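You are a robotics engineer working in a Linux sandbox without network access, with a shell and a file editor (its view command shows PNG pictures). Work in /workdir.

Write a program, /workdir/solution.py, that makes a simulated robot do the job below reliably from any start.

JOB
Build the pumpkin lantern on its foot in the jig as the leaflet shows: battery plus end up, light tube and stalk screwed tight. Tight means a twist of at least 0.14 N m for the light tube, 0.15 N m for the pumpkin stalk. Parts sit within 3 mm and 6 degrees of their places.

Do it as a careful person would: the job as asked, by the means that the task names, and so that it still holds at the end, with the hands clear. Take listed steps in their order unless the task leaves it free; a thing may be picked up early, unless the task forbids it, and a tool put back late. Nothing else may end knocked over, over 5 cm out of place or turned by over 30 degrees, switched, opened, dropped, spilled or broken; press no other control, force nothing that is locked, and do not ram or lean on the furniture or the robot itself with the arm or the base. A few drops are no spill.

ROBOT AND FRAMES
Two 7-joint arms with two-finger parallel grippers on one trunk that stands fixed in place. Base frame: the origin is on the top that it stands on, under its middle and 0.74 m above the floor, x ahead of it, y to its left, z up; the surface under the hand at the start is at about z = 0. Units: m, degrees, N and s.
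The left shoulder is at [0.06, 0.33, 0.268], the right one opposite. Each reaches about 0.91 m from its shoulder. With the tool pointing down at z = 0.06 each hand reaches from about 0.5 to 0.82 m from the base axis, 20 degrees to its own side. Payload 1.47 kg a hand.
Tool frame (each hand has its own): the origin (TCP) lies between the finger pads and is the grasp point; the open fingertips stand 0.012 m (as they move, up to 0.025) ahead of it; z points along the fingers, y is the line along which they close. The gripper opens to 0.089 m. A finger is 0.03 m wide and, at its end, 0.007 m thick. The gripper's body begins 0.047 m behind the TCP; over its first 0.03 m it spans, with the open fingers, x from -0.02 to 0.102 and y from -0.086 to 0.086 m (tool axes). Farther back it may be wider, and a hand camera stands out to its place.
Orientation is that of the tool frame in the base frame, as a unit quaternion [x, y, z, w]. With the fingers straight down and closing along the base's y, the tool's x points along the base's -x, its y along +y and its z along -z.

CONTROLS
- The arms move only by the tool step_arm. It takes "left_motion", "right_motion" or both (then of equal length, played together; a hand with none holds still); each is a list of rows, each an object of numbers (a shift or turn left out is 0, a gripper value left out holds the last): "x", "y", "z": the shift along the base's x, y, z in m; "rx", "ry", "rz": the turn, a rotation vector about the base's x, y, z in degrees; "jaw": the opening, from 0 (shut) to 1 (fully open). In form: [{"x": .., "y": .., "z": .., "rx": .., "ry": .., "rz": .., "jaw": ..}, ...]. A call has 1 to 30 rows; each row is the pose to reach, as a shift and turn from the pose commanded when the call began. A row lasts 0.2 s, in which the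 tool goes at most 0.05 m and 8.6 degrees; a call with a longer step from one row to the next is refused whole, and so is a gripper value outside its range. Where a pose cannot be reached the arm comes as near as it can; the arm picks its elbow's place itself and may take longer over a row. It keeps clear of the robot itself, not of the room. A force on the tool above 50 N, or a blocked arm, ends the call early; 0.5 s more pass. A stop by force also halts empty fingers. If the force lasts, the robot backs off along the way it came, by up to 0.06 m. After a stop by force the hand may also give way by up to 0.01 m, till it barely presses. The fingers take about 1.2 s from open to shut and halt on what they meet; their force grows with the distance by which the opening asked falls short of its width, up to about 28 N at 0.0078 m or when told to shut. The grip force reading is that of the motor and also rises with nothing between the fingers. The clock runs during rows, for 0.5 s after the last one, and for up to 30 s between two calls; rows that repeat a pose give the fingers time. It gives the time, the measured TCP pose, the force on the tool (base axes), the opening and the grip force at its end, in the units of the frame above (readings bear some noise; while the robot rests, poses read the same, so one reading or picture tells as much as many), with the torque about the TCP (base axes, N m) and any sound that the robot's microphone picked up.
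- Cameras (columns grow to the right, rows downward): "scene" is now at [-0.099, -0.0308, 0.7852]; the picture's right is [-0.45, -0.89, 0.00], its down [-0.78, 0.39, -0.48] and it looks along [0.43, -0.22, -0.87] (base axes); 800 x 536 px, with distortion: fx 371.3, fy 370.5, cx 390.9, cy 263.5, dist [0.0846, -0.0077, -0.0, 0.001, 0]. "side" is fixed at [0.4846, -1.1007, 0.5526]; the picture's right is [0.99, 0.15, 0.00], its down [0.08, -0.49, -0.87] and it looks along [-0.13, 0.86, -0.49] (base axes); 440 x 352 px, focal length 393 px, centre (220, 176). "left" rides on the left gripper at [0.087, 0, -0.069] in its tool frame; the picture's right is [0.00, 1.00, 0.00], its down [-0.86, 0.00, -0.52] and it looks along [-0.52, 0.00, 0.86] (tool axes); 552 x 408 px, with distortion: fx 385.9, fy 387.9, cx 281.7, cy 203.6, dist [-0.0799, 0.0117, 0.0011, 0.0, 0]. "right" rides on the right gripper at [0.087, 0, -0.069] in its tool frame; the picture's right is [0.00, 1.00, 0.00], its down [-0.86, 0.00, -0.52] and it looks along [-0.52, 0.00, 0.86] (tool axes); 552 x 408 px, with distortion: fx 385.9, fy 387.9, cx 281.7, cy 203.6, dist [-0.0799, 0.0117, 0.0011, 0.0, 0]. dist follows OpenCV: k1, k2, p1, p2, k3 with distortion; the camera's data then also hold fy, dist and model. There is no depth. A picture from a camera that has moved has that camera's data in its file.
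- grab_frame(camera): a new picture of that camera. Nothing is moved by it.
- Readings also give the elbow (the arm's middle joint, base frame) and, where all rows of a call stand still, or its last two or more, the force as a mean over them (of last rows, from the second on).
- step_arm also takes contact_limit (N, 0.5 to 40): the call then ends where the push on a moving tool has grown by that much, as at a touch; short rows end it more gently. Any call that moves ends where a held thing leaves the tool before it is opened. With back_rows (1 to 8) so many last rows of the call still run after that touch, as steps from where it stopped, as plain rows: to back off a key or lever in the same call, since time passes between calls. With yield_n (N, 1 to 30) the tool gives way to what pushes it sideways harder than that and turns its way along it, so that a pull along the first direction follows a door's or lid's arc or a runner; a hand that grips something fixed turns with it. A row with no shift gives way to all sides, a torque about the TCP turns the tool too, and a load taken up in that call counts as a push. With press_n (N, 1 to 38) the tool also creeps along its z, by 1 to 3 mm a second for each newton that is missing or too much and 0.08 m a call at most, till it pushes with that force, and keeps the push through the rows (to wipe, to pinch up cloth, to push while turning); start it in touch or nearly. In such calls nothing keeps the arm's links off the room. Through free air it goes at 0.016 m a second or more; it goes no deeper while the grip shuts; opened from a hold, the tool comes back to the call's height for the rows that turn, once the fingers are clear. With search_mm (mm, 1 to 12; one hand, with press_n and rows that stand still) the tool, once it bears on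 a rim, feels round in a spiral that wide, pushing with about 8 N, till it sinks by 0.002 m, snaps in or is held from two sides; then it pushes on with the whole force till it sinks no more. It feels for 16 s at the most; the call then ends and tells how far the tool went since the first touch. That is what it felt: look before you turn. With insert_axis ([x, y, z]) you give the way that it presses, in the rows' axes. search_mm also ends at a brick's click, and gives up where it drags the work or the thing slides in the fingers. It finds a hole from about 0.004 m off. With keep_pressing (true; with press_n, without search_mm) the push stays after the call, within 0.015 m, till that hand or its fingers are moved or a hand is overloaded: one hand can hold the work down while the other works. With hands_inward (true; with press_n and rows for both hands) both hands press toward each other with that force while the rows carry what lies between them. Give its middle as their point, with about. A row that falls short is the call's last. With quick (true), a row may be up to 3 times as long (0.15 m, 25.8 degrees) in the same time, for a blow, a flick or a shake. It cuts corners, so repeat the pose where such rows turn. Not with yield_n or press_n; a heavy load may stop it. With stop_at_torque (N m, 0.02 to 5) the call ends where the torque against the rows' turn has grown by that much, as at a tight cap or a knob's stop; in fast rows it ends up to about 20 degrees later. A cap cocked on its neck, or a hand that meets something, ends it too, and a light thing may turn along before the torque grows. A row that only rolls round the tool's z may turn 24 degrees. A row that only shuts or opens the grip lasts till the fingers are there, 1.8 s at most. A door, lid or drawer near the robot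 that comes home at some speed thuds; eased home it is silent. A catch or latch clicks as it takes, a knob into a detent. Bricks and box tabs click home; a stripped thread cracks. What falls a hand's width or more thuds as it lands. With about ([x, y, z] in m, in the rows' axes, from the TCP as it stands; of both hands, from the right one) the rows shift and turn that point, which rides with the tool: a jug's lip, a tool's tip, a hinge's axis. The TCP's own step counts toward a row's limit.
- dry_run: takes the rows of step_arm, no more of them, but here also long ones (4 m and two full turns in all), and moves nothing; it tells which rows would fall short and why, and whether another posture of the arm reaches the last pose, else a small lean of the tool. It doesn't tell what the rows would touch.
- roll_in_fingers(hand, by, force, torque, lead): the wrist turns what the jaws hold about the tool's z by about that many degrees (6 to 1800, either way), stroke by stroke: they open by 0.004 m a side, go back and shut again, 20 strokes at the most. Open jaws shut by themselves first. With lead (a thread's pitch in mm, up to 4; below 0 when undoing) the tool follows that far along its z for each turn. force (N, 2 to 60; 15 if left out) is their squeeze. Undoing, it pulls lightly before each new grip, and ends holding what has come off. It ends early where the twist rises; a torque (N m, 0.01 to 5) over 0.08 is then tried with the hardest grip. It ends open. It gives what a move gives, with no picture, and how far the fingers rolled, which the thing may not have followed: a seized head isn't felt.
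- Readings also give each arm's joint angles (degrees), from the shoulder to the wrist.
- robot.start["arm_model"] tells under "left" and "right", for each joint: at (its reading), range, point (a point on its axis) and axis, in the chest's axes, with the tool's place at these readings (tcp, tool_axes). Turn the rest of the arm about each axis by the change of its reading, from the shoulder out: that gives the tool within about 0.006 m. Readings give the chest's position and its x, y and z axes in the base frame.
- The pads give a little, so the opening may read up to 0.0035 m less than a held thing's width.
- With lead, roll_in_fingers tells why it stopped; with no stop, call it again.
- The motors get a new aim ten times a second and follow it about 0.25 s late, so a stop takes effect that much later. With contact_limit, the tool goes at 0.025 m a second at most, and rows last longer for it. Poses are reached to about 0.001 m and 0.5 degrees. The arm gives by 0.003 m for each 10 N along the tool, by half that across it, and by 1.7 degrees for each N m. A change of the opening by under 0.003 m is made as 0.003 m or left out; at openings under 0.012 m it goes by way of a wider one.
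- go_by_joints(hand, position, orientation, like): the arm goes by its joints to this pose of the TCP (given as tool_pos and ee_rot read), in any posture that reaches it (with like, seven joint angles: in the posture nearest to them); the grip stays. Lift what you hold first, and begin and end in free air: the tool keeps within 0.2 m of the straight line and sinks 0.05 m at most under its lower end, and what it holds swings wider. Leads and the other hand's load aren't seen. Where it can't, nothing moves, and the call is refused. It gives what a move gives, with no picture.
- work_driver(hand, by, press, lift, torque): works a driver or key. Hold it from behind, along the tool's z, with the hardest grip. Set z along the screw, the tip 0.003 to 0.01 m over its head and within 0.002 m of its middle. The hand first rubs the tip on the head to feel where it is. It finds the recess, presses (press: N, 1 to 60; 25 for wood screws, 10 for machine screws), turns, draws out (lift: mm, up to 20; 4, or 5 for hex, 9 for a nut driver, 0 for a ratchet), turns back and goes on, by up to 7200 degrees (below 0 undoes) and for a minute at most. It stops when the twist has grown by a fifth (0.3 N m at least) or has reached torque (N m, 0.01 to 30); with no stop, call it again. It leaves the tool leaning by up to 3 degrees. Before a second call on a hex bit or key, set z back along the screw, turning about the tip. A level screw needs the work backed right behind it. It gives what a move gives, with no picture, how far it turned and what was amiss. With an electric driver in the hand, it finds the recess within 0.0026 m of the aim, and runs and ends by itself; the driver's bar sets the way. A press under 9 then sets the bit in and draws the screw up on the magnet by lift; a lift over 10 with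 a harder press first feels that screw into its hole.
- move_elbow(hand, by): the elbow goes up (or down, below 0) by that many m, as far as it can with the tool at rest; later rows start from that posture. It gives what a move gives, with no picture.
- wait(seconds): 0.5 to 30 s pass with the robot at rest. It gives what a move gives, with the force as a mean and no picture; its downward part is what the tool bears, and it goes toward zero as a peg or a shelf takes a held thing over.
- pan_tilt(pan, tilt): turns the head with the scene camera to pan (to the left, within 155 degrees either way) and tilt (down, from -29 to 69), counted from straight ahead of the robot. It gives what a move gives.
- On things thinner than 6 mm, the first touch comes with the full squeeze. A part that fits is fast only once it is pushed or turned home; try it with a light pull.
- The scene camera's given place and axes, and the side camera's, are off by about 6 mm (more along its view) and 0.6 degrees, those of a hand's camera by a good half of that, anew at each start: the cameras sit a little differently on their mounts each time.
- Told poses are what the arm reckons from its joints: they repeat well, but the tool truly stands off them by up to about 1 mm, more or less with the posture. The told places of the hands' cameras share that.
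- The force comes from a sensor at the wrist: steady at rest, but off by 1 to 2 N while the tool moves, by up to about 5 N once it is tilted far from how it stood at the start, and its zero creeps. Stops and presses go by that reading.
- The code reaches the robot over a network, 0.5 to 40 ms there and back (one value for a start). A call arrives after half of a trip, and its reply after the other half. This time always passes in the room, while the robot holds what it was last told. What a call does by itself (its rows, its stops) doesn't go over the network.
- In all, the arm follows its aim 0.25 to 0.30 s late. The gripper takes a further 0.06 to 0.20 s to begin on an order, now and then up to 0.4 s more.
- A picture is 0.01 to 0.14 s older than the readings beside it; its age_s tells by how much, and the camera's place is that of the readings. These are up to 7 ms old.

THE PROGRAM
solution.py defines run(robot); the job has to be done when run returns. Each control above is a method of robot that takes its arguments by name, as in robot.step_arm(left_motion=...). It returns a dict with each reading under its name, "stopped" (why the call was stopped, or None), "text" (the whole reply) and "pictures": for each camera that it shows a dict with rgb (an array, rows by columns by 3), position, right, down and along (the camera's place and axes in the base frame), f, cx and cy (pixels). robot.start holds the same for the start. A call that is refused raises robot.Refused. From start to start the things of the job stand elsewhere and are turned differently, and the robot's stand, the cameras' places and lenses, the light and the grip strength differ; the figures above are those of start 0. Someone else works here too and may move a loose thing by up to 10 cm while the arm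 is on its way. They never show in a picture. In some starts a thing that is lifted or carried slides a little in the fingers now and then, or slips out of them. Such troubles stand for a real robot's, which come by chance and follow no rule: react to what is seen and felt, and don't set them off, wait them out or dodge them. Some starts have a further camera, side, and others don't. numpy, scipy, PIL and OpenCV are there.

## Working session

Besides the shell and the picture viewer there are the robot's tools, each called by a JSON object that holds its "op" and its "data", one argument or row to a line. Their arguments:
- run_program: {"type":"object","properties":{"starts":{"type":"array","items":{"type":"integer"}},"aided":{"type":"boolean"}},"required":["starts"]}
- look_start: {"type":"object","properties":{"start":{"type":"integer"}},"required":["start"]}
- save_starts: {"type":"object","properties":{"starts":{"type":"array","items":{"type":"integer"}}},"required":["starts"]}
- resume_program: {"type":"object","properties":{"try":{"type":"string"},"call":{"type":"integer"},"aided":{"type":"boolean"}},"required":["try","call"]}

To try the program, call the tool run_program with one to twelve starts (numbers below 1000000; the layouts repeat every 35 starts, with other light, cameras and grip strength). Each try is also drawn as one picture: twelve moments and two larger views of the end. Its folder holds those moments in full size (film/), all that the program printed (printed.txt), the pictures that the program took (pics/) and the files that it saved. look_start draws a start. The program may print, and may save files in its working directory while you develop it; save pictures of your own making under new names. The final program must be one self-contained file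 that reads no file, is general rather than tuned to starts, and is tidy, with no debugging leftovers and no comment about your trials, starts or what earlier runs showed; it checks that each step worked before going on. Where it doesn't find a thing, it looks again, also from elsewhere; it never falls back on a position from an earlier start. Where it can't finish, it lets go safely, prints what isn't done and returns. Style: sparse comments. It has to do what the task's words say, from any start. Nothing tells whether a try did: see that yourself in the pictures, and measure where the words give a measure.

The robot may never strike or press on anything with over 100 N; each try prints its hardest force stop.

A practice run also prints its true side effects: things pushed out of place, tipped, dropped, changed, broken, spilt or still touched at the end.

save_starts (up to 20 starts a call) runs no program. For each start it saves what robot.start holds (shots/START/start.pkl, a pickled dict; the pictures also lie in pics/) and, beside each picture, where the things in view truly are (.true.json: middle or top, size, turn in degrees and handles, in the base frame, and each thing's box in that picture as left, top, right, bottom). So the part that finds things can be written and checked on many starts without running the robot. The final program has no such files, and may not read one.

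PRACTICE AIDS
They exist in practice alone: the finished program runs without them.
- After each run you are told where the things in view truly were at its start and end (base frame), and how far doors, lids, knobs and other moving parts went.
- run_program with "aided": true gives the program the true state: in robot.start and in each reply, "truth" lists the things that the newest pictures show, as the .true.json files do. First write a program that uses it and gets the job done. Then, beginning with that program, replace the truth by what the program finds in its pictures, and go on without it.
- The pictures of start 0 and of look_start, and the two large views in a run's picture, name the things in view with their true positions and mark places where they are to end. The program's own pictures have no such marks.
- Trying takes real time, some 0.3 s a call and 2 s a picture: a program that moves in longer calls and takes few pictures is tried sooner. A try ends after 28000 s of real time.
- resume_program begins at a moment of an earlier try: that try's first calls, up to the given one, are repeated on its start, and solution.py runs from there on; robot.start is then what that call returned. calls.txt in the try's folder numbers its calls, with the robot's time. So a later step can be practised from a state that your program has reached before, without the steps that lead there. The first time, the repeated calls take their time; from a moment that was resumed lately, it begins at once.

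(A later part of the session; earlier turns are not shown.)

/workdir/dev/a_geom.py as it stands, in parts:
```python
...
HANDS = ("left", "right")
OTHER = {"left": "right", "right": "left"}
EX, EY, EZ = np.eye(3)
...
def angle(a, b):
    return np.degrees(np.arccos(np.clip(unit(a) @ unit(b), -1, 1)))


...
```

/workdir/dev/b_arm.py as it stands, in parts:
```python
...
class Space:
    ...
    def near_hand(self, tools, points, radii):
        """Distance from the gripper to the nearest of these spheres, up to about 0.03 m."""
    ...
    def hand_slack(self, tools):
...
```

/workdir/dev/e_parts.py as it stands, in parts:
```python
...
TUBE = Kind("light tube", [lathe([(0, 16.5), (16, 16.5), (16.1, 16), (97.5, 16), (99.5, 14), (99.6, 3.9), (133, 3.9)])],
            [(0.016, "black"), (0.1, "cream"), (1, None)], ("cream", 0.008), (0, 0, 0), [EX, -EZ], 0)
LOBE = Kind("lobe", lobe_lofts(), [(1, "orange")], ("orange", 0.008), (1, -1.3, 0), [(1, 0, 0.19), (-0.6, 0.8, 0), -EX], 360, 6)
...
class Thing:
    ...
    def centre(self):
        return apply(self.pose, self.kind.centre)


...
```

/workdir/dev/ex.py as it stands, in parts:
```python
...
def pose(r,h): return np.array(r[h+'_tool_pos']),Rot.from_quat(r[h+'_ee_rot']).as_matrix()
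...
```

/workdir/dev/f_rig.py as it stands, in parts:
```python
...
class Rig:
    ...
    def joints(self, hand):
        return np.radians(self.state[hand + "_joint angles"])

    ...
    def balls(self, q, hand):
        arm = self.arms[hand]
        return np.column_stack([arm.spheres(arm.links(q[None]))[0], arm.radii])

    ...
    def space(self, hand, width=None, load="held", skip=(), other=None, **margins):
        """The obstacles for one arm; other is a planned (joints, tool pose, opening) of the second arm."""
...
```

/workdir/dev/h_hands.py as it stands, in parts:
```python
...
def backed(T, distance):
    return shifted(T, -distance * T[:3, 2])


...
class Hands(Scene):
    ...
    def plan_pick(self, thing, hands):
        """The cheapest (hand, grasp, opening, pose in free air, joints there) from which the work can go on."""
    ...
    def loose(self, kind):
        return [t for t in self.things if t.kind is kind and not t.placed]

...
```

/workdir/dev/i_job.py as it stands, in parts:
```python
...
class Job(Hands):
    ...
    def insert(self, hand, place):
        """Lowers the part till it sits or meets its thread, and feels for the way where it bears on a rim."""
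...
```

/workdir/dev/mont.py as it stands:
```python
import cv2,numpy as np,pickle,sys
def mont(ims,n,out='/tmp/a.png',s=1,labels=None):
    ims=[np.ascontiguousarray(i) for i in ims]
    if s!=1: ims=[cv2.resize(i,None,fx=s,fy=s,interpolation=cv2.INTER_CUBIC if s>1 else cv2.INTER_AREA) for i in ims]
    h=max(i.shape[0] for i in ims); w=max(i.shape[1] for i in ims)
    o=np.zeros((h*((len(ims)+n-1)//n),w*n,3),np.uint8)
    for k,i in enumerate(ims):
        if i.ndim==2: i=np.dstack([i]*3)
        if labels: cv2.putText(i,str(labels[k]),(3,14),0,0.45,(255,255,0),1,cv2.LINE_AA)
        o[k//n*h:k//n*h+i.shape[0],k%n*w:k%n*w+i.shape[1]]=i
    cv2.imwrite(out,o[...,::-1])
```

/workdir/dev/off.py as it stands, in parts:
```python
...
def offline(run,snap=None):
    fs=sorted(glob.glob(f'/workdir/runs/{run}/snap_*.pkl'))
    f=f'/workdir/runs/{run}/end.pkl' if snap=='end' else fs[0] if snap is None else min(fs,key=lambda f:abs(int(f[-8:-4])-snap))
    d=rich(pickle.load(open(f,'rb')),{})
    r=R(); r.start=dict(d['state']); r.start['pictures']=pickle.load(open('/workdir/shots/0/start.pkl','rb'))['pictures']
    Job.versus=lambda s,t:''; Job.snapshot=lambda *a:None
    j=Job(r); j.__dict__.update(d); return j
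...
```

View /workdir/runs/020_start0/film.png

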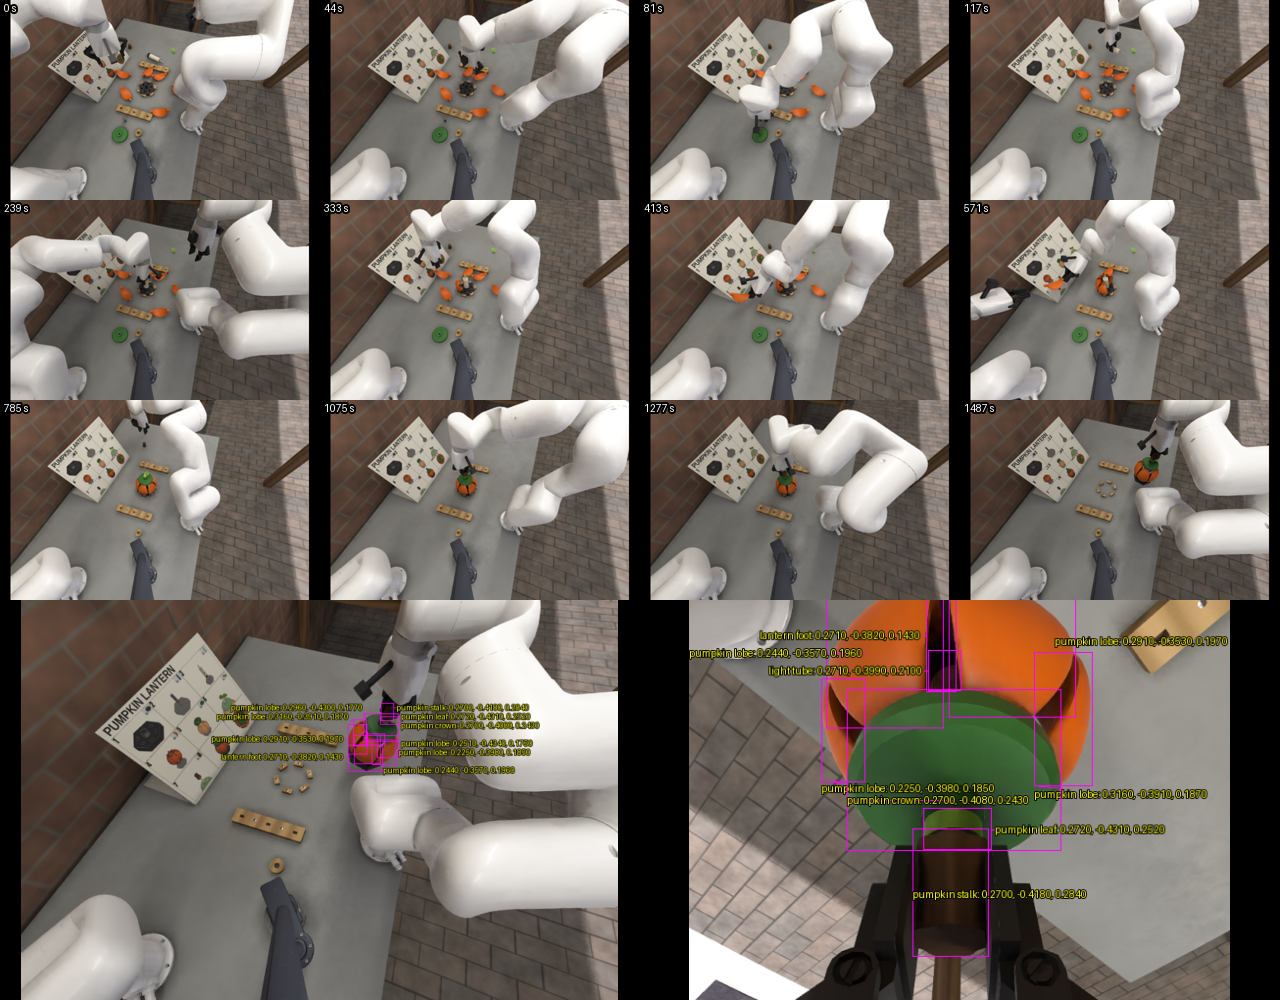

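```bash
cd /workdir/runs; grep -h wall 020_start*/log.txt; ls -la --time-style=full-iso 020_start2 | head -20; tail -5 020_start2/calls.txt | cut -c1-300; cat 020_start2/printed.txt | tail; cut -c1-200 020_start2/log.txt | grep -v forces | grep -v "] grip"; for s in 0 1 2 5 6 10; do stat -c '%y %n' 020_start$s/film.png; done
```

```text
[1487] cpu 97.022636518 wall 9124.050458192825 1908.327229976654
[173] cpu 51.605311478 wall 9101.81622338295 196.52448725700378
[902] cpu 128.025063371 wall 9121.776470422745 939.5209968090057
[788] cpu 82.117929161 wall 9102.150571107864 834.4794392585754
[610] cpu 64.416214742 wall 9101.72862482071 661.0637199878693
total 1572
drwxr-xr-x  4 agent agent    4096 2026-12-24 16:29:00.439208470 +0000 .
drwxr-xr-x 32 agent agent    4096 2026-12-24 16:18:42.375236227 +0000 ..
-rw-r--r--  1 agent agent    6723 1970-01-01 00:00:00.000000000 +0000 calls.txt
drwxr-xr-x  2 agent agent    4096 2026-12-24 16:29:00.311208476 +0000 film
-rw-r--r--  1 agent agent 1465188 1970-01-01 00:00:00.000000000 +0000 film.png
-rw-r--r--  1 agent agent    4281 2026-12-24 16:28:07.615210842 +0000 log.txt
drwxr-xr-x  2 agent agent    4096 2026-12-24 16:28:03.480036180 +0000 pics
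-rw-r--r--  1 agent agent     369 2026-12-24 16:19:56.751232887 +0000 printed.txt
-rw-r--r--  1 agent agent  103160 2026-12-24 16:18:21.596238006 +0000 solution.py
313 552.7 s grab_frame
314 553.8 s step_arm
315 555.5 s step_arm
316 556.9 s step_arm
317 558.7 s step_arm
solution.py:1303: RuntimeWarning: Mean of empty slice.
  spill = (colour(pic, name) * ((pic.hidden | taken) == 0))[grown(mask, 17) > grown(mask, 7)].mean()
numpy/_core/_methods.py:144: RuntimeWarning: invalid value encountered in divide
  ret = ret.dtype.type(ret / rcount)
[21] cal left 5 0.97 [0.39 1.97 5.63] [-0.36 -0.04 -0.1 ] [329.51 -99.25   0.02] 29.69590469169467
[46] cal right 5 0.92 [-3.73 -0.52 -2.72] [ 0.2  -0.47 -0.25] [328.59 -99.32  -0.09] 30.150678235802033
[75] === add battery 11
[86] pick battery right q0.74 d2.0 a0.0 tilt35 w0.014 True [ 0.08 -0.    0.02]
[97] held battery right ['r'] q0.88 s0.92 [ 0.68 -1.09 -1.15] [-0.3  -0.73  0.15] | err [-0.68  1.38 -0.08] tilt 1/1
[104] down right [-0.01 -0.25 -0.1 ] F [ 0.2 -0.5  1.5] M [ 0.   -0.02 -0.02] 0.0137 True []
[111] review [('battery', 0.73)]
[111] === add light tube 10
[123] pick light tube right q0.84 d1.3 a0.3 tilt35 w0.032 False [ 0.18 -0.38  0.02]
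[148] held light tube right ['r', 'l'] q0.77 s0.77 [ 1.2  -1.36 -0.43] [ 0.13  0.3  -0.1 ] | err [-0.89  0.99 -0.27] tilt 90/90
[164] pick light tube right q0.81 d0.7 a0.1 tilt0 w0.032 False [ 0.42 -0.55  0.02]
[182] held light tube right ['l', 'r'] q0.77 s0.98 [ 1.31 -0.7   1.1 ] [-0.67  0.74  0.46] | err [-0.49  0.41 -0.07] tilt 44/45
[204] held light tube left ['l', 'r'] q0.71 s0.80 [ 1.43  0.49 -0.1 ] [-0.24 -0.3  -0.05] | err [-0.69  0.47  0.2 ] tilt 0/1
[210] down left [ 0.14 -0.32  6.2 ] F [-1.   0.3  0.4] M [ 0.02 -0.07  0.02] 0.0319 True []
[210] recentre (np.float64(0.0025190816574680356), np.float64(0.4861689876145697))
[276] roll left [  0.32   0.88 117.09] F [-0.4  0.  -0.4] M [ 0.01 -0.04 -0.01] 0.0475 False ['fingers rolled: 940.0', 'strokes: 6']
[301] stopped roll_in_fingers the twist at the wrist rose to the torque asked for
[301] roll left [ -0.19   1.08 118.19] F [-0.4  0.  -0.3] M [ 0.01 -0.05 -0.02] 0.0473 True ['fingers rolled: 134.0', 'strokes: 3']
[308] proud 0.0263622522417295 True
[320] foot left 2 0.99 [ 0.31 -0.2   0.06] 0.8708567367622936
[336] foot right 2 0.93 [0.47 0.18 0.13] 0.8208712109698444
[336] === add lobe 9
[346] pick lobe right q0.83 d1.3 a0.4 tilt4 w0.012 False [ 0.33 -0.2   0.02]
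[364] held lobe right ['l', 'r'] q0.83 s0.58 [0.6  0.26 1.37] [0.08 0.84 0.69] | err [-0.97  1.38 -0.75] tilt 46/134
[377] held lobe left ['l'] q0.85 s0.76 [1.45 1.2  0.09] [ 0.34 -0.01  0.22] | err [-0.13  0.99 -0.1 ] tilt 0/179
[385] down left [-0.44 -1.57 -0.03] F [ 0.  -0.3  0.3] M [-0.03 -0.04  0.  ] 0.012 True []
[388] === add lobe 8
[398] pick lobe left q0.89 d0.9 a0.6 tilt11 w0.012 False [ 0.24 -0.2   0.02]
[416] held lobe left ['r', 'l'] q0.71 s0.89 [-1.21  1.36  1.83] [-0.19 -0.16 -0.6 ] | err [-1.    0.02 -0.47] tilt 135/45
[430] held lobe right ['r'] q0.77 s0.76 [-0.09 -1.05  0.  ] [ 0.05  0.41 -0.12] | err [-1.14 -0.51 -0.75] tilt 180/0
[438] down right [-0.83 -0.23  0.45] F [0.7 0.2 0.2] M [ 0.11 -0.05  0.  ] 0.012 True []
[440] === add lobe 7
[452] pick lobe left q0.87 d1.5 a0.3 tilt11 w0.012 False [0.4  0.16 0.02]
[466] held lobe left ['r', 'l'] q0.83 s0.86 [-0.69  1.56  0.39] [-0.72  0.02 -0.88] | err [-1.    0.09 -0.65] tilt 45/45
[480] held lobe right ['r'] q0.79 s0.75 [ 1.22  0.12 -0.9 ] [ 0.05  0.39 -0.03] | err [-1.32  0.45  0.34] tilt 0/1
[488] down right [ 0.3   1.48 12.22] F [-0.1 -0.4 -0.5] M [ 0.05 -0.01  0.  ] 0.012 True []
[490] down right [0.65 0.7  0.11] F [ 0.1 -0.3  0.3] M [ 0.02 -0.02 -0.01] 0.012 True []
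[492] === add lobe 6
[502] pick lobe right q0.87 d1.9 a0.7 tilt9 w0.012 False [ 0.28 -0.41  0.02]
[517] held lobe right ['l', 'r'] q0.80 s0.92 [-0.72 -0.25  0.64] [-0.11  0.59  0.6 ] | err [-1.15  0.32 -0.64] tilt 54/125
[530] held lobe left ['l'] q0.78 s0.73 [-1.53  0.51 -0.43] [0.06 0.48 0.33] | err [-0.27  1.36 -0.  ] tilt 1/179
[539] down left [-1.54 -0.9   0.31] F [-0.6 -1.1 -0.1] M [-0.16 -0.05  0.01] 0.012 True []
[542] === add lobe 5
[553] pick lobe left q0.90 d0.8 a0.5 tilt11 w0.012 False [ 0.17 -0.1   0.02]
1970-01-01 00:00:00.000000000 +0000 020_start0/film.png
1970-01-01 00:00:00.000000000 +0000 020_start1/film.png
1970-01-01 00:00:00.000000000 +0000 020_start2/film.png
1970-01-01 00:00:00.000000000 +0000 020_start5/film.png
1970-01-01 00:00:00.000000000 +0000 020_start6/film.png
1970-01-01 00:00:00.000000000 +0000 020_start10/film.png
```

```bash
cd /workdir/runs; for s in 1 5 6 10; do echo "--- $s"; cut -c1-170 020_start$s/log.txt | grep -v forces | grep -v "] grip"; done
```

```text
--- 1
[18] cal right 5 0.95 [-1.8   3.6   0.19] [-0.04 -0.03 -0.01] [375.53 191.61   0.01] 45.2260614788147
[39] cal left 5 0.96 [-1.54  2.35  2.49] [ 0.28 -0.25 -0.08] [375.51 191.05   0.06] 44.72766238126234
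[57] === add battery 11
[72] pick battery left q0.86 d0.6 a0.0 tilt0 w0.014 True [0.41 0.3  0.02]
[80] held battery left ['l'] q0.85 s0.91 [ 0.86 -1.31 -2.31] [-0.11 -0.29 -0.05] | err [ 1.2   0.57 -0.81] tilt 0/0
[86] down left [ 0.22  0.13 -0.82] F [0.3 0.2 1. ] M [0.04 0.04 0.  ] 0.0137 True []
[93] review [('battery', 0.83)]
[93] === add light tube 10
[103] TROUBLE add no way was found to grip the light tube | pick:1574 < fetch:1754 < add:1936
[106] === add light tube 10
[116] TROUBLE add no way was found to grip the light tube | pick:1574 < fetch:1754 < add:1936
[116] === add light tube 10
[126] TROUBLE add no way was found to grip the light tube | pick:1574 < fetch:1754 < add:1936
[126] === add light tube 10
[138] TROUBLE add no way was found to grip the light tube | pick:1574 < fetch:1754 < add:1936
[138] === add light tube 10
[149] TROUBLE add no way was found to grip the light tube | pick:1574 < fetch:1754 < add:1936
[149] === add light tube 10
[160] TROUBLE add no way was found to grip the light tube | pick:1574 < fetch:1754 < add:1936
[160] === add light tube 10
[170] TROUBLE add no way was found to grip the light tube | pick:1574 < fetch:1754 < add:1936
[173] cpu 51.605311478 wall 9101.81622338295 196.52448725700378
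[173] TROUBLE run None | 
--- 5
[21] cal left 5 0.95 [-0.1   2.91 -0.61] [ 0.17 -0.1  -0.08] [ 375.42 -191.25   -0.04] 15.195261524749009
[43] cal right 5 0.93 [-1.98  1.74 -5.31] [ 0.21 -0.15  0.04] [ 375.95 -191.3    -0.03] 15.122985877501174
[78] === add battery 11
[95] pick battery right q0.81 d1.2 a0.0 tilt0 w0.014 True [ 0.38 -0.06  0.02]
[105] held battery right ['r'] q0.86 s0.93 [ 0.2  -0.38 -0.97] [-0.37 -0.54 -0.01] | err [0.5  0.13 0.12] tilt 1/1
[111] down right [0.11 0.26 0.21] F [-0.2 -0.1  1.3] M [ 0.02  0.06 -0.02] 0.0136 True []
[118] review [('battery', 0.8)]
[118] === add light tube 10
[130] pick light tube right q0.87 d0.5 a0.3 tilt34 w0.032 False [ 0.19 -0.3   0.02]
[150] held light tube right ['r', 'l'] q0.86 s0.87 [-1.14 -0.08  0.1 ] [ 0.04  1.9  -0.06] | err [-0.09 -0.31  0.52] tilt 88/88
[168] pick light tube right q0.79 d1.0 a0.4 tilt0 w0.032 False [ 0.48 -0.58  0.02]
[186] held light tube right ['l', 'r'] q0.81 s0.99 [ 0.47  0.4  -0.57] [-0.21  1.03  0.6 ] | err [ 0.73 -0.74 -0.4 ] tilt 44/45
[206] held light tube left ['l', 'r'] q0.83 s0.76 [-0.91 -1.81 -0.21] [ 0.07  0.94 -0.04] | err [ 0.51 -0.06 -0.34] tilt 1/1
[211] down left [-0.28 -0.17  5.51] F [0.1 1.2 0.8] M [-0.07  0.    0.01] 0.0317 True []
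[277] roll left [ -0.82  -1.45 118.64] F [0.3 0.6 0.3] M [-0.08  0.06 -0.01] 0.0472 False ['fingers rolled: 1030.0', 'strokes: 7']
[300] stopped roll_in_fingers the twist at the wrist rose to the torque asked for
[300] roll left [ -1.53  -1.03 118.84] F [0.1 0.5 0.2] M [-0.07  0.01  0.  ] 0.0477 True ['fingers rolled: 41.0', 'strokes: 2']
[306] proud -0.3156386160402258 True
[317] foot left 2 0.91 [ 0.44 -0.44 -0.04] 0.2855566867049704
[331] foot right 2 0.95 [ 0.37 -0.45  0.06] 0.34097443306013414
[331] === add lobe 9
[343] pick lobe right q0.81 d1.8 a0.6 tilt10 w0.012 False [ 0.44 -0.29  0.02]
[358] held lobe right ['l', 'r'] q0.84 s0.90 [ 0.07  0.36 -0.51] [ 0.09 -0.81 -0.4 ] | err [ 0.05 -0.9  -0.86] tilt 46/135
[373] held lobe left ['l'] q0.88 s0.70 [-0.71 -0.85 -0.84] [ 0.19 -2.95  0.05] | err [ 0.48 -0.17  0.28] tilt 3/177
[382] down left [ 1.2  -0.75  0.96] F [0.5 0.1 1.2] M [-0.1  -0.02  0.  ] 0.012 True []
[384] === add lobe 8
[399] pick lobe right q0.89 d1.0 a1.2 tilt10 w0.012 False [0.2  0.12 0.02]
[415] held lobe right ['l', 'r'] q0.72 s0.90 [-1.    0.91 -0.99] [ 0.7  -1.77 -0.56] | err [ 0.22 -0.47 -0.22] tilt 47/134
[429] held lobe left ['l'] q0.88 s0.75 [ 0.64 -0.83 -0.61] [-0.38 -0.81  0.32] | err [ 0.78  0.06 -0.29] tilt 1/179
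[437] down left [-1.37 -1.04  0.69] F [0.6 0.3 1.1] M [-0.19  0.01  0.  ] 0.012 True []
[440] === add lobe 7
[451] pick lobe right q0.80 d1.9 a3.2 tilt23 w0.012 False [ 0.32 -0.41  0.02]
[468] held lobe right ['l', 'r'] q0.94 s0.57 [-1.56 -0.53 -0.47] [ 0.57 -0.01  1.02] | err [ 0.56 -0.38  0.4 ] tilt 39/141
[481] held lobe left ['l'] q0.88 s0.73 [-0.23 -0.85 -0.34] [ 0.08  0.2  -0.15] | err [ 0.77 -0.64 -0.59] tilt 0/180
[489] down left [-1.41  0.05 14.29] F [0.7 0.5 1.4] M [-0.03  0.06 -0.01] 0.012 True []
[491] down left [-1.85  0.13  0.8 ] F [1.1 0.4 0.4] M [-0.2  -0.14  0.  ] 0.012 True []
[493] === add lobe 6
[504] pick lobe left q0.95 d1.7 a1.5 tilt11 w0.012 False [ 0.22 -0.21  0.02]
[509] pick lobe left q0.88 d1.3 a1.2 tilt10 w0.012 False [ 0.22 -0.21  0.02]
[514] pick lobe left q0.90 d0.6 a0.5 tilt10 w0.012 False [ 0.22 -0.21  0.02]
[516] TROUBLE add no way was found to grip the lobe | pick:1574 < fetch:1754 < add:1936
[516] === add lobe 6
[528] pick lobe right q0.90 d0.2 a1.3 tilt11 w0.012 False [ 0.73 -0.43  0.02]
[543] held lobe right ['l', 'r'] q0.86 s0.91 [-1.15  0.13 -0.56] [ 0.6  -0.6   0.09] | err [ 0.6  -0.44 -0.02] tilt 135/45
[560] held lobe left ['l'] q0.87 s0.70 [-1.96  0.35 -0.48] [-0.3  -0.38  0.04] | err [ 0.19 -0.7  -0.71] tilt 180/1
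[569] down left [ 1.4  -0.11 -0.27] F [ 1.1 -0.6  1.1] M [-0.13 -0.09 -0.03] 0.012 True []
[571] === add lobe 5
[585] pick lobe right q0.87 d0.9 a0.1 tilt10 w0.012 False [0.27 0.06 0.02]
[599] held lobe right ['l', 'r'] q0.84 s0.90 [ 0.01  0.55 -0.83] [ 0.43 -0.98 -0.28] | err [ 0.61 -0.62 -0.72] tilt 46/135
[615] held lobe left ['l'] q0.90 s0.73 [-0.01  0.02 -0.93] [-0.41 -0.2  -0.12] | err [-0.47 -0.33 -0.14] tilt 0/180
[623] down left [ 0.51  0.28 13.15] F [0.5 0.1 0.9] M [-0.03  0.07 -0.01] 0.012 True []
[625] down left [-0.32  0.34  0.45] F [0.3 0.2 1.6] M [-0.08  0.03 -0.02] 0.012 True []
[628] === add lobe 4
[637] pick lobe left q0.89 d2.4 a1.4 tilt11 w0.012 False [ 0.22 -0.21  0.02]
[642] pick lobe left q0.92 d2.2 a1.3 tilt10 w0.012 False [ 0.22 -0.21  0.02]
[647] pick lobe left q0.95 d0.3 a0.4 tilt10 w0.012 False [ 0.22 -0.21  0.02]
[649] TROUBLE add no way was found to grip the lobe | pick:1574 < fetch:1754 < add:1936
[649] === add lobe 4
[659] pick lobe left q0.89 d2.3 a1.3 tilt11 w0.012 False [ 0.22 -0.21  0.02]
[664] pick lobe left q0.93 d2.1 a1.3 tilt10 w0.012 False [ 0.22 -0.21  0.02]
[670] pick lobe left q0.94 d0.1 a0.1 tilt10 w0.012 False [ 0.22 -0.21  0.02]
[671] TROUBLE add no way was found to grip the lobe | pick:1574 < fetch:1754 < add:1936
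[671] === add lobe 4
[682] pick lobe left q0.91 d1.8 a1.0 tilt11 w0.012 False [ 0.22 -0.21  0.02]
[687] pick lobe left q0.93 d0.7 a0.5 tilt10 w0.012 False [ 0.22 -0.21  0.02]
[692] pick lobe left q0.93 d0.1 a0.1 tilt10 w0.012 False [ 0.22 -0.21  0.02]
[694] TROUBLE add no way was found to grip the lobe | pick:1574 < fetch:1754 < add:1936
[694] === add lobe 4
[704] pick lobe left q0.92 d2.1 a1.2 tilt11 w0.012 False [ 0.22 -0.21  0.02]
[709] pick lobe left q0.91 d2.4 a1.6 tilt10 w0.012 False [ 0.22 -0.21  0.02]
[714] pick lobe left q0.93 d0.7 a0.7 tilt10 w0.012 False [ 0.21 -0.21  0.02]
[716] TROUBLE add no way was found to grip the lobe | pick:1574 < fetch:1754 < add:1936
[716] === add lobe 4
[727] pick lobe left q0.93 d1.4 a0.8 tilt11 w0.012 False [ 0.22 -0.21  0.02]
[732] pick lobe left q0.93 d0.4 a0.2 tilt11 w0.012 False [ 0.22 -0.21  0.02]
[737] pick lobe left q0.90 d1.1 a1.0 tilt10 w0.012 False [ 0.21 -0.21  0.02]
[738] TROUBLE add no way was found to grip the lobe | pick:1574 < fetch:1754 < add:1936
[738] === add lobe 4
[749] pick lobe left q0.92 d2.1 a1.2 tilt11 w0.012 False [ 0.22 -0.21  0.02]
[754] pick lobe left q0.94 d1.1 a0.7 tilt10 w0.012 False [ 0.22 -0.21  0.02]
[759] pick lobe left q0.93 d0.1 a0.0 tilt10 w0.012 False [ 0.22 -0.21  0.02]
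[761] TROUBLE add no way was found to grip the lobe | pick:1574 < fetch:1754 < add:1936
[761] === add lobe 4
[773] pick lobe left q0.94 d1.4 a0.9 tilt11 w0.012 False [ 0.22 -0.21  0.02]
[778] pick lobe left q0.92 d0.8 a0.8 tilt10 w0.012 False [ 0.22 -0.21  0.02]
[783] pick lobe left q0.94 d0.1 a0.2 tilt10 w0.012 False [ 0.22 -0.21  0.02]
[785] TROUBLE add no way was found to grip the lobe | pick:1574 < fetch:1754 < add:1936
[788] cpu 82.117929161 wall 9102.150571107864 834.4794392585754
[788] TROUBLE run None | 
--- 6
[23] cal left 5 0.96 [ 2.48 -1.33  4.12] [ 0.39  0.45 -0.03] [ 375.47 -191.78    0.06] 15.621995913501408
[47] cal right 5 0.96 [ 1.81  2.44 -7.2 ] [ 0.31  0.17 -0.08] [ 375.98 -190.92    0.05] 15.094579923881543
[67] === add battery 11
[82] pick battery right q0.85 d1.8 a0.0 tilt0 w0.014 True [ 0.35 -0.06  0.02]
[90] held battery right ['r'] q0.89 s0.94 [ 0.84 -0.1  -1.19] [ 0.59 -0.93  0.02] | err [0.81 0.14 0.59] tilt 1/0
[96] down right [0.14 0.39 0.02] F [-0.1  0.4  0.5] M [-0.05  0.    0.01] 0.0136 True []
[103] review [('battery', 0.9)]
[103] === add light tube 10
[114] pick light tube right q0.84 d1.9 a0.1 tilt0 w0.032 False [ 0.41 -0.34  0.02]
[119] refused right [ -4. -11.   4. 150.   1.  41. 139.] [  8.   2.   0. 153. -48. -15.  74.]
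[133] held light tube right ['l', 'r'] q0.83 s0.98 [-1.32  0.18 -0.84] [0.5  0.16 0.37] | err [ 1.1  -1.77 -0.72] tilt 20/20
[155] held light tube left ['l', 'r'] q0.85 s0.87 [-0.93  0.17 -0.02] [-0.05  0.37 -0.36] | err [0.47 0.07 0.04] tilt 0/0
[160] down left [-0.51 -0.19  5.48] F [0.  0.  0.3] M [ 0.07 -0.05  0.01] 0.032 True []
[234] stopped roll_in_fingers the twist at the wrist rose to the torque asked for
[234] roll left [ -0.79   0.73 117.24] F [-0.3  0.4  0.3] M [-0.05 -0.05  0.01] 0.0476 True ['fingers rolled: 1070.0', 'strokes: 8']
[240] proud 0.18190266662643229 True
[252] foot left 2 0.92 [ 0.08 -0.04  0.02] 1.460060046448508
[270] foot right 2 0.98 [-0.08  0.    0.1 ] 1.557881602440297
[270] === add lobe 9
[279] pick lobe right q0.97 d0.2 a0.4 tilt11 w0.012 False [ 0.23 -0.27  0.02]
[290] refused right [  9. -10.  13. 144. -39.  14.  91.] [ 29.  20.  -9. 134. -96. -45.  37.]
[298] held lobe right ['l', 'r'] q0.70 s0.91 [-0.74  1.28 -0.5 ] [ 0.65 -0.34 -0.06] | err [ 1.78 -0.68  0.55] tilt 134/45
[302] held lobe right ['l', 'r'] q0.79 s0.91 [-0.97  0.92  0.48] [ 0.51  0.41 -0.16] | err [ 1.36 -0.68  0.38] tilt 135/45
[316] held lobe left ['l'] q0.83 s0.75 [-0.18 -0.62 -0.81] [ 0.07  0.25 -0.47] | err [ 1.2 -1.  -0.5] tilt 180/0
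[325] down left [-0.97  1.11 -0.45] F [-0.3 -0.7  0.4] M [-0.14 -0.02  0.01] 0.012 True []
[328] === add lobe 8
[341] pick lobe right q0.93 d0.2 a0.1 tilt11 w0.012 False [ 0.56 -0.19  0.02]
[357] held lobe right ['l', 'r'] q0.71 s0.90 [-1.24  0.42 -0.53] [ 0.32 -0.66 -0.35] | err [ 1.19 -0.89 -0.58] tilt 46/135
[370] held lobe left ['l'] q0.82 s0.73 [-0.25 -0.75 -0.86] [ 0.13 -0.38 -0.26] | err [ 0.82 -1.05  0.05] tilt 0/179
[379] down left [ 0.01 -0.7   0.41] F [ 0.  -0.5  0.5] M [-0.09 -0.08  0.  ] 0.012 True []
[382] === add lobe 7
[394] pick lobe left q0.80 d3.3 a1.6 tilt9 w0.012 False [ 0.16 -0.18  0.02]
[413] held lobe left ['r', 'l'] q0.81 s0.89 [-1.07 -0.04  1.93] [-1.04  0.33 -0.64] | err [ 1.86 -1.05 -0.14] tilt 55/126
[429] held lobe right ['r'] q0.91 s0.73 [-0.46  0.47  1.58] [-0.14  0.04 -0.42] | err [ 1.15 -0.72 -0.26] tilt 0/180
[437] down right [-0.33 -0.5  -0.18] F [ 0.1 -0.3  0.5] M [ 0.14 -0.03  0.  ] 0.012 True []
[440] === add lobe 6
[451] pick lobe right q0.82 d0.2 a1.1 tilt1 w0.012 False [0.32 0.01 0.03]
[467] held lobe right ['l', 'r'] q0.86 s0.91 [-0.27 -0.03 -1.21] [ 0.26 -0.27  0.25] | err [ 0.55 -1.01 -0.68] tilt 141/141
[480] held lobe left ['l'] q0.88 s0.75 [-0.19  0.24 -0.79] [ 0.1   0.06 -0.59] | err [ 0.89 -0.14 -0.23] tilt 180/180
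[489] down left [-1.97 -0.42 -0.34] F [ 0.5 -0.5  0.1] M [-0.12 -0.14 -0.01] 0.012 True []
[492] === add lobe 5
[505] pick lobe right q0.89 d2.3 a1.6 tilt10 w0.012 False [ 0.6  -0.53  0.02]
[524] held lobe right ['l', 'r'] q0.84 s0.90 [-1.13  1.15  0.12] [-0.19 -0.47 -0.84] | err [ 1.51 -0.59 -0.19] tilt 46/135
[538] held lobe left ['l'] q0.89 s0.76 [-0.59 -0.87 -0.51] [-0.12 -0.5  -0.53] | err [ 0.06 -0.85 -0.51] tilt 0/180
[547] down left [ 1.15 -1.23  0.06] F [ 0.4 -0.8  1.3] M [-0.13 -0.07 -0.01] 0.012 True []
[550] === add lobe 4
[562] TROUBLE add no way was found to grip the lobe | pick:1574 < fetch:1754 < add:1936
[562] === add lobe 4
[568] TROUBLE add no way was found to grip the lobe | pick:1574 < fetch:1754 < add:1936
[568] === add lobe 4
[578] TROUBLE add no way was found to grip the lobe | pick:1574 < fetch:1754 < add:1936
[578] === add lobe 4
[585] TROUBLE add no way was found to grip the lobe | pick:1574 < fetch:1754 < add:1936
[585] === add lobe 4
[592] TROUBLE add no way was found to grip the lobe | pick:1574 < fetch:1754 < add:1936
[592] === add lobe 4
[599] TROUBLE add no way was found to grip the lobe | pick:1574 < fetch:1754 < add:1936
[599] === add lobe 4
[606] TROUBLE add no way was found to grip the lobe | pick:1574 < fetch:1754 < add:1936
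[610] cpu 64.416214742 wall 9101.72862482071 661.0637199878693
[610] TROUBLE run None | 
--- 10
[24] cal left 5 0.94 [ 5.35 -0.08  3.81] [0.03 0.07 0.12] [374.23 190.75   0.03] 44.85846934726764
[47] cal right 5 0.93 [ 3.97 -3.38 -8.55] [0.15 0.02 0.  ] [373.97 190.4   -0.1 ] 44.67964378714952
[89] === add battery 10
[103] pick battery left q0.76 d4.8 a0.0 tilt0 w0.014 True [0.52 0.16 0.02]
[114] held battery left ['l'] q0.74 s0.88 [-0.17  0.93  0.03] [ 0.05 -1.11 -0.02] | err [-1.42 -0.56  0.51] tilt 1/1
[120] down left [-0.69  0.17 -0.09] F [ 0.  -0.1  0.8] M [0.   0.03 0.  ] 0.0137 True []
[127] review [('battery', 0.82)]
[127] === add light tube 10
[143] pick light tube left q0.79 d0.9 a0.0 tilt35 w0.032 False [0.08 0.08 0.02]
[167] held light tube left ['l', 'r'] q0.84 s0.74 [-0.05  1.4  -0.1 ] [-0.15  0.48  0.69] | err [-0.62 -0.76 -0.53] tilt 90/90
[186] pick light tube left q0.80 d1.1 a0.3 tilt0 w0.032 False [0.42 0.56 0.02]
[197] refused left [ -6.  18.  -1. 127. -39. -11. -26.] [ 21.  34.  -3. 117. -83. -65.  31.]
[207] held light tube left ['r', 'l'] q0.83 s0.56 [ 0.65  0.47 -0.61] [ 0.25  0.34 -0.56] | err [-0.28 -0.53 -0.82] tilt 20/20
[229] held light tube right ['r', 'l'] q0.84 s0.81 [ 0.81 -0.94  0.07] [-0.08 -0.12 -0.37] | err [-0.18 -0.38  0.04] tilt 0/0
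[234] down right [-0.77  0.39  6.25] F [-0.5 -0.3  1. ] M [-0.07 -0.09 -0.02] 0.032 True []
[308] stopped roll_in_fingers the twist at the wrist rose to the torque asked for
[308] roll right [ -0.5   -0.07 115.8 ] F [ 0.  -0.4  0.4] M [ 0.05 -0.02 -0.02] 0.0475 True ['fingers rolled: 1060.0', 'strokes: 8']
[314] proud 0.24166011344350924 True
[326] foot right 2 0.93 [ 0.08  0.1  -0.08] 2.0033879060250213
[328] refused right [ 36. -15.  -1.  99.   2.  85.  82.] [ 19. -59.  -4. 115.   9. 102.  76.]
[330] refused right [ 29. -37.  -4. 107.   5.  93.  80.] [ 19. -59.  -4. 115.   9. 102.  76.]
[346] foot left 2 0.94 [-0.08 -0.11 -0.07] 1.9566957781362109
[346] === add lobe 9
[356] pick lobe left q0.93 d0.4 a0.4 tilt10 w0.012 False [0.39 0.29 0.02]
[376] held lobe left ['r', 'l'] q0.90 s0.67 [-0.3   0.    0.58] [-0.58 -0.44 -0.53] | err [-0.07 -0.82 -0.49] tilt 45/135
[389] held lobe right ['r'] q0.90 s0.75 [0.17 0.03 0.66] [-0.05  0.91 -0.  ] | err [-0.37 -1.1  -0.41] tilt 1/179
[397] down right [-1.52  1.42  0.35] F [0.  0.4 1.1] M [ 0.12  0.01 -0.01] 0.0121 True []
[400] === add lobe 8
[422] pick lobe left q0.73 d1.9 a0.7 tilt11 w0.012 False [0.29 0.1  0.02]
[442] held lobe left ['r', 'l'] q0.89 s0.89 [ 1.53 -0.66  1.55] [-0.52 -0.01 -0.18] | err [ 0.16 -1.38 -0.66] tilt 45/45
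[456] held lobe right ['r'] q0.80 s0.78 [ 1.38 -0.76  0.68] [ 0.03 -0.05  0.02] | err [-0.6  -0.68 -0.22] tilt 0/0
[465] down right [0.86 1.08 0.86] F [ 0.2 -0.2  0.7] M [ 0.06 -0.11 -0.02] 0.0121 True []
[467] === add lobe 6
[478] pick lobe right q0.79 d0.8 a0.6 tilt11 w0.012 False [0.22 0.27 0.02]
[486] pick lobe right q0.90 d0.7 a0.7 tilt11 w0.012 False [0.22 0.27 0.02]
[493] pick lobe right q0.92 d0.3 a0.3 tilt11 w0.012 False [0.22 0.27 0.02]
[497] TROUBLE add no way was found to grip the lobe | pick:1574 < fetch:1754 < add:1936
[501] === add lobe 6
[512] pick lobe left q0.90 d0.3 a0.1 tilt9 w0.012 False [0.28 0.41 0.02]
[533] held lobe left ['r', 'l'] q0.78 s0.69 [-0.18  0.49  0.4 ] [0.26 0.76 0.42] | err [-0.1  -1.57 -0.13] tilt 81/100
[547] held lobe right ['r'] q0.62 s0.78 [0.15 0.98 2.32] [ 0.3  -0.85 -0.21] | err [-1.23 -0.71 -0.61] tilt 1/179
[564] held lobe right ['r', 'l'] q0.56 s0.84 [0.97 1.05 1.92] [ 0.29 -1.25 -0.05] | err [-0.69 -0.32 -0.24] tilt 1/179
[573] down right [-2.25 -0.43  0.48] F [-0.1  0.4  0.3] M [ 0.18 -0.14 -0.03] 0.0121 True []
[575] === add lobe 5
[589] pick lobe left q0.87 d0.7 a0.4 tilt0 w0.012 False [0.59 0.18 0.02]
[606] held lobe left ['r', 'l'] q0.91 s0.59 [ 0.98  0.21 -0.28] [-0.07 -1.45 -0.4 ] | err [-0.44 -0.6   0.16] tilt 139/40
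[616] refused right [  39.   16.   16.   90.   13.   70. -128.] [  46.   51.   43.   30.  -34.  106. -160.]
[621] held lobe right ['r'] q0.89 s0.81 [1.09 0.33 0.57] [0.1  0.24 0.37] | err [-0.52  0.49 -0.  ] tilt 180/0
[630] down right [ 1.54 -0.29 -0.47] F [ 0.1 -0.2  0.2] M [ 0.12 -0.07 -0.02] 0.0121 True []
[632] === add lobe 4
[644] pick lobe right q0.88 d0.7 a0.9 tilt11 w0.012 False [0.22 0.27 0.02]
[650] pick lobe right q0.84 d1.6 a1.5 tilt10 w0.012 False [0.22 0.27 0.02]
[658] pick lobe right q0.88 d1.0 a0.6 tilt10 w0.012 False [0.22 0.27 0.02]
[662] TROUBLE add no way was found to grip the lobe | pick:1574 < fetch:1754 < add:1936
[662] === add lobe 4
[669] pick lobe right q0.76 d1.0 a0.9 tilt11 w0.012 False [0.22 0.27 0.02]
[676] pick lobe right q0.91 d0.8 a0.7 tilt11 w0.012 False [0.22 0.27 0.02]
[683] pick lobe right q0.92 d0.1 a0.1 tilt11 w0.012 False [0.22 0.27 0.02]
[685] TROUBLE add no way was found to grip the lobe | pick:1574 < fetch:1754 < add:1936
[689] === add lobe 5
[696] TROUBLE add the lobe is not where it was | pick:1541 < fetch:1754 < add:1936
[696] === add lobe 5
[708] pick lobe left q0.65 d7.6 a14.0 tilt28 w0.0195 False [0.27 0.14 0.03]
[723] held lobe left ['r', 'l'] q0.78 s0.60 [-0.74  0.71  1.53] [ 0.92 -0.42  1.27] | err [-0.27 -0.97 -0.39] tilt 45/134
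[736] held lobe right ['r'] q0.74 s0.75 [-0.09  0.81  1.33] [ 0.39 -0.45  0.31] | err [-0.83 -0.44 -0.27] tilt 1/179
[745] down right [-0.12 -1.06  0.1 ] F [ 0.1 -0.1  0.3] M [ 0.07 -0.13 -0.01] 0.0121 True []
[747] === add lobe 4
[758] pick lobe right q0.80 d1.1 a0.4 tilt11 w0.012 False [0.22 0.27 0.02]
[764] pick lobe right q0.91 d0.8 a0.4 tilt11 w0.012 False [0.22 0.27 0.02]
[769] pick lobe right q0.90 d0.5 a0.4 tilt11 w0.012 False [0.22 0.27 0.02]
[771] TROUBLE add no way was found to grip the lobe | pick:1574 < fetch:1754 < add:1936
[774] === add lobe 4
[783] pick lobe right q0.76 d0.7 a1.0 tilt12 w0.012 False [0.22 0.27 0.02]
[788] pick lobe right q0.86 d1.0 a1.6 tilt10 w0.012 False [0.22 0.27 0.02]
[794] pick lobe right q0.88 d0.2 a0.2 tilt10 w0.012 False [0.22 0.27 0.02]
[796] TROUBLE add no way was found to grip the lobe | pick:1574 < fetch:1754 < add:1936
[798] === add lobe 4
[806] pick lobe right q0.94 d0.8 a0.4 tilt11 w0.012 False [0.22 0.27 0.02]
[811] pick lobe right q0.90 d0.2 a0.2 tilt11 w0.012 False [0.22 0.27 0.02]
[816] pick lobe right q0.91 d0.5 a0.4 tilt11 w0.012 False [0.22 0.27 0.02]
[818] TROUBLE add no way was found to grip the lobe | pick:1574 < fetch:1754 < add:1936
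[818] === add lobe 4
[826] pick lobe right q0.88 d1.0 a0.2 tilt11 w0.012 False [0.22 0.27 0.02]
[831] pick lobe right q0.90 d0.3 a0.4 tilt11 w0.012 False [0.22 0.27 0.02]
[836] pick lobe right q0.91 d0.5 a0.3 tilt11 w0.012 False [0.22 0.27 0.02]
[838] TROUBLE add no way was found to grip the lobe | pick:1574 < fetch:1754 < add:1936
[838] === add lobe 4
[846] pick lobe right q0.90 d0.3 a0.4 tilt10 w0.012 False [0.22 0.27 0.02]
[851] pick lobe right q0.92 d0.6 a0.7 tilt11 w0.012 False [0.22 0.27 0.02]
[856] pick lobe right q0.89 d0.8 a0.7 tilt10 w0.012 False [0.22 0.27 0.02]
[857] TROUBLE add no way was found to grip the lobe | pick:1574 < fetch:1754 < add:1936
[857] === add lobe 4
[866] pick lobe right q0.91 d0.7 a0.2 tilt10 w0.012 False [0.22 0.27 0.02]
[871] pick lobe right q0.86 d0.2 a0.3 tilt10 w0.012 False [0.22 0.27 0.02]
[877] pick lobe right q0.91 d0.3 a0.5 tilt11 w0.012 False [0.22 0.27 0.02]
[878] TROUBLE add no way was found to grip the lobe | pick:1574 < fetch:1754 < add:1936
[878] === add lobe 4
[887] pick lobe right q0.88 d0.7 a0.2 tilt11 w0.012 False [0.22 0.27 0.02]
[892] pick lobe right q0.90 d0.7 a0.8 tilt11 w0.012 False [0.22 0.27 0.02]
[897] pick lobe right q0.88 d0.7 a0.6 tilt11 w0.012 False [0.22 0.27 0.02]
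[899] TROUBLE add no way was found to grip the lobe | pick:1574 < fetch:1754 < add:1936
[902] cpu 128.025063371 wall 9121.776470422745 939.5209968090057
[902] TROUBLE run None | 
```

```bash
free -m; cat /sys/fs/cgroup/memory.max /sys/fs/cgroup/memory.events /sys/fs/cgroup/memory.peak 2>/dev/null; cat /sys/fs/cgroup/cpu.max; dmesg 2>/dev/null | tail -5; df -h /workdir | tail -1; du -sh /workdir/runs
```

```text
               total        used        free      shared  buff/cache   available
Mem:            3984         343        3090          13         771        3641
Swap:              0           0           0
/dev/vda        252G  3.3G   78G   4% /
1.7G	/workdir/runscat: /sys/fs/cgroup/cpu.max: No such file or directory
```

```bash
cd /workdir/dev; cat > /tmp/t4.py <<'E'
import sys; sys.path.insert(0,'/workdir/dev')
from off import *
ims=[];lab=[]
for run,t,K,xy in (('020_start5',516,LOBE,(0.215,-0.213)),('020_start10',497,LOBE,(0.223,0.274)),('020_start1',103,TUBE,(0.358,0.029)),('020_start6',562,LOBE,(0.075,-0.078)),('020_start0',457,LOBE,(0.486,-0.251))):
    j=offline(run,t); th=min(j.loose(K),key=lambda u:np.linalg.norm(u.centre()[:2]-xy))
    print(run,th.centre(),th.quality)
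    for h in HANDS:
        p=j.plan_pick(th,[h]); print(' ',h,None if p is None else (p[1].width,p[1].cost,p[2],angle(p[3][:3,2],-EZ)))
        if p:
            goal=th.pose@p[1].pose; near=j.space(h,p[2],None,(th,),margin=0.001,floor=0)
            tools=np.array([goal,backed(goal,0.015)])
            print('   slack',near.hand_slack(tools)*1000,near.near_hand(tools,near.points,np.zeros(len(near.points)))*1000,near.near_hand(tools,near.balls[:,:3],near.balls[:,3])*1000, np.degrees(j.joints(OTHER[h])))
    fs=sorted(glob.glob(f'/workdir/runs/{run}/pics/*.png'))
    import json
    calls=[l.split() for l in open(f'/workdir/runs/{run}/calls.txt') if 'grab' in l]
    k=max(i for i,c in enumerate(calls) if float(c[1])<=t)
    off_=len(fs)-len(calls)
    for i in (k-1,k): ims.append(cv2.imread(fs[i+off_])[...,::-1]); lab.append(run+fs[i+off_][-14:])
mont(ims,4,s=0.7,labels=lab)
E
python3 /tmp/t4.py
```

```text
020_start5 [ 0.22 -0.21  0.02] 0.897061344679066
  left (0.012, 0.0, 0.026000000000000002, np.float64(10.014022498101074))
   slack [ -9.48 -11.02] [20.92 30.  ] [5.52 3.98] [ -25.4  -51.2    1.3  145.1    1.1   86.  -114.7]
  right (0.012, 0.2, 0.026000000000000002, np.float64(30.012745183786425))
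   slack [-1.22 -7.9 ] [-0.22 -6.9 ] [30. 30.] [ 70.1  23.4   3.  101.8   3.9  63.4  26.5]
020_start10 [0.22 0.27 0.02] 0.919045324747177
  left (0.012, 1.0, 0.026000000000000002, np.float64(29.0582478997399))
   slack [ 4.49 11.31] [ 5.49 12.31] [30. 30.] [ 75.7  35.8  -0.8  78.   -4.8  75.6 -26.9]
  right (0.012, 0.0, 0.026000000000000002, np.float64(10.94191334433204))
   slack [ 1.42 -2.27] [30. 30.] [16.42 12.73] [ -25.4  -51.1    1.3  145.     1.2   86.  -114.7]
020_start1 [0.37 0.02 0.02] 0.874130020573317
  left None
  right None
020_start6 [ 0.08 -0.08  0.02] 0.8711075492563782
  left None
  right None
020_start0 [ 0.49 -0.25  0.02] 0.9150936431765508
  left None
  right None
```

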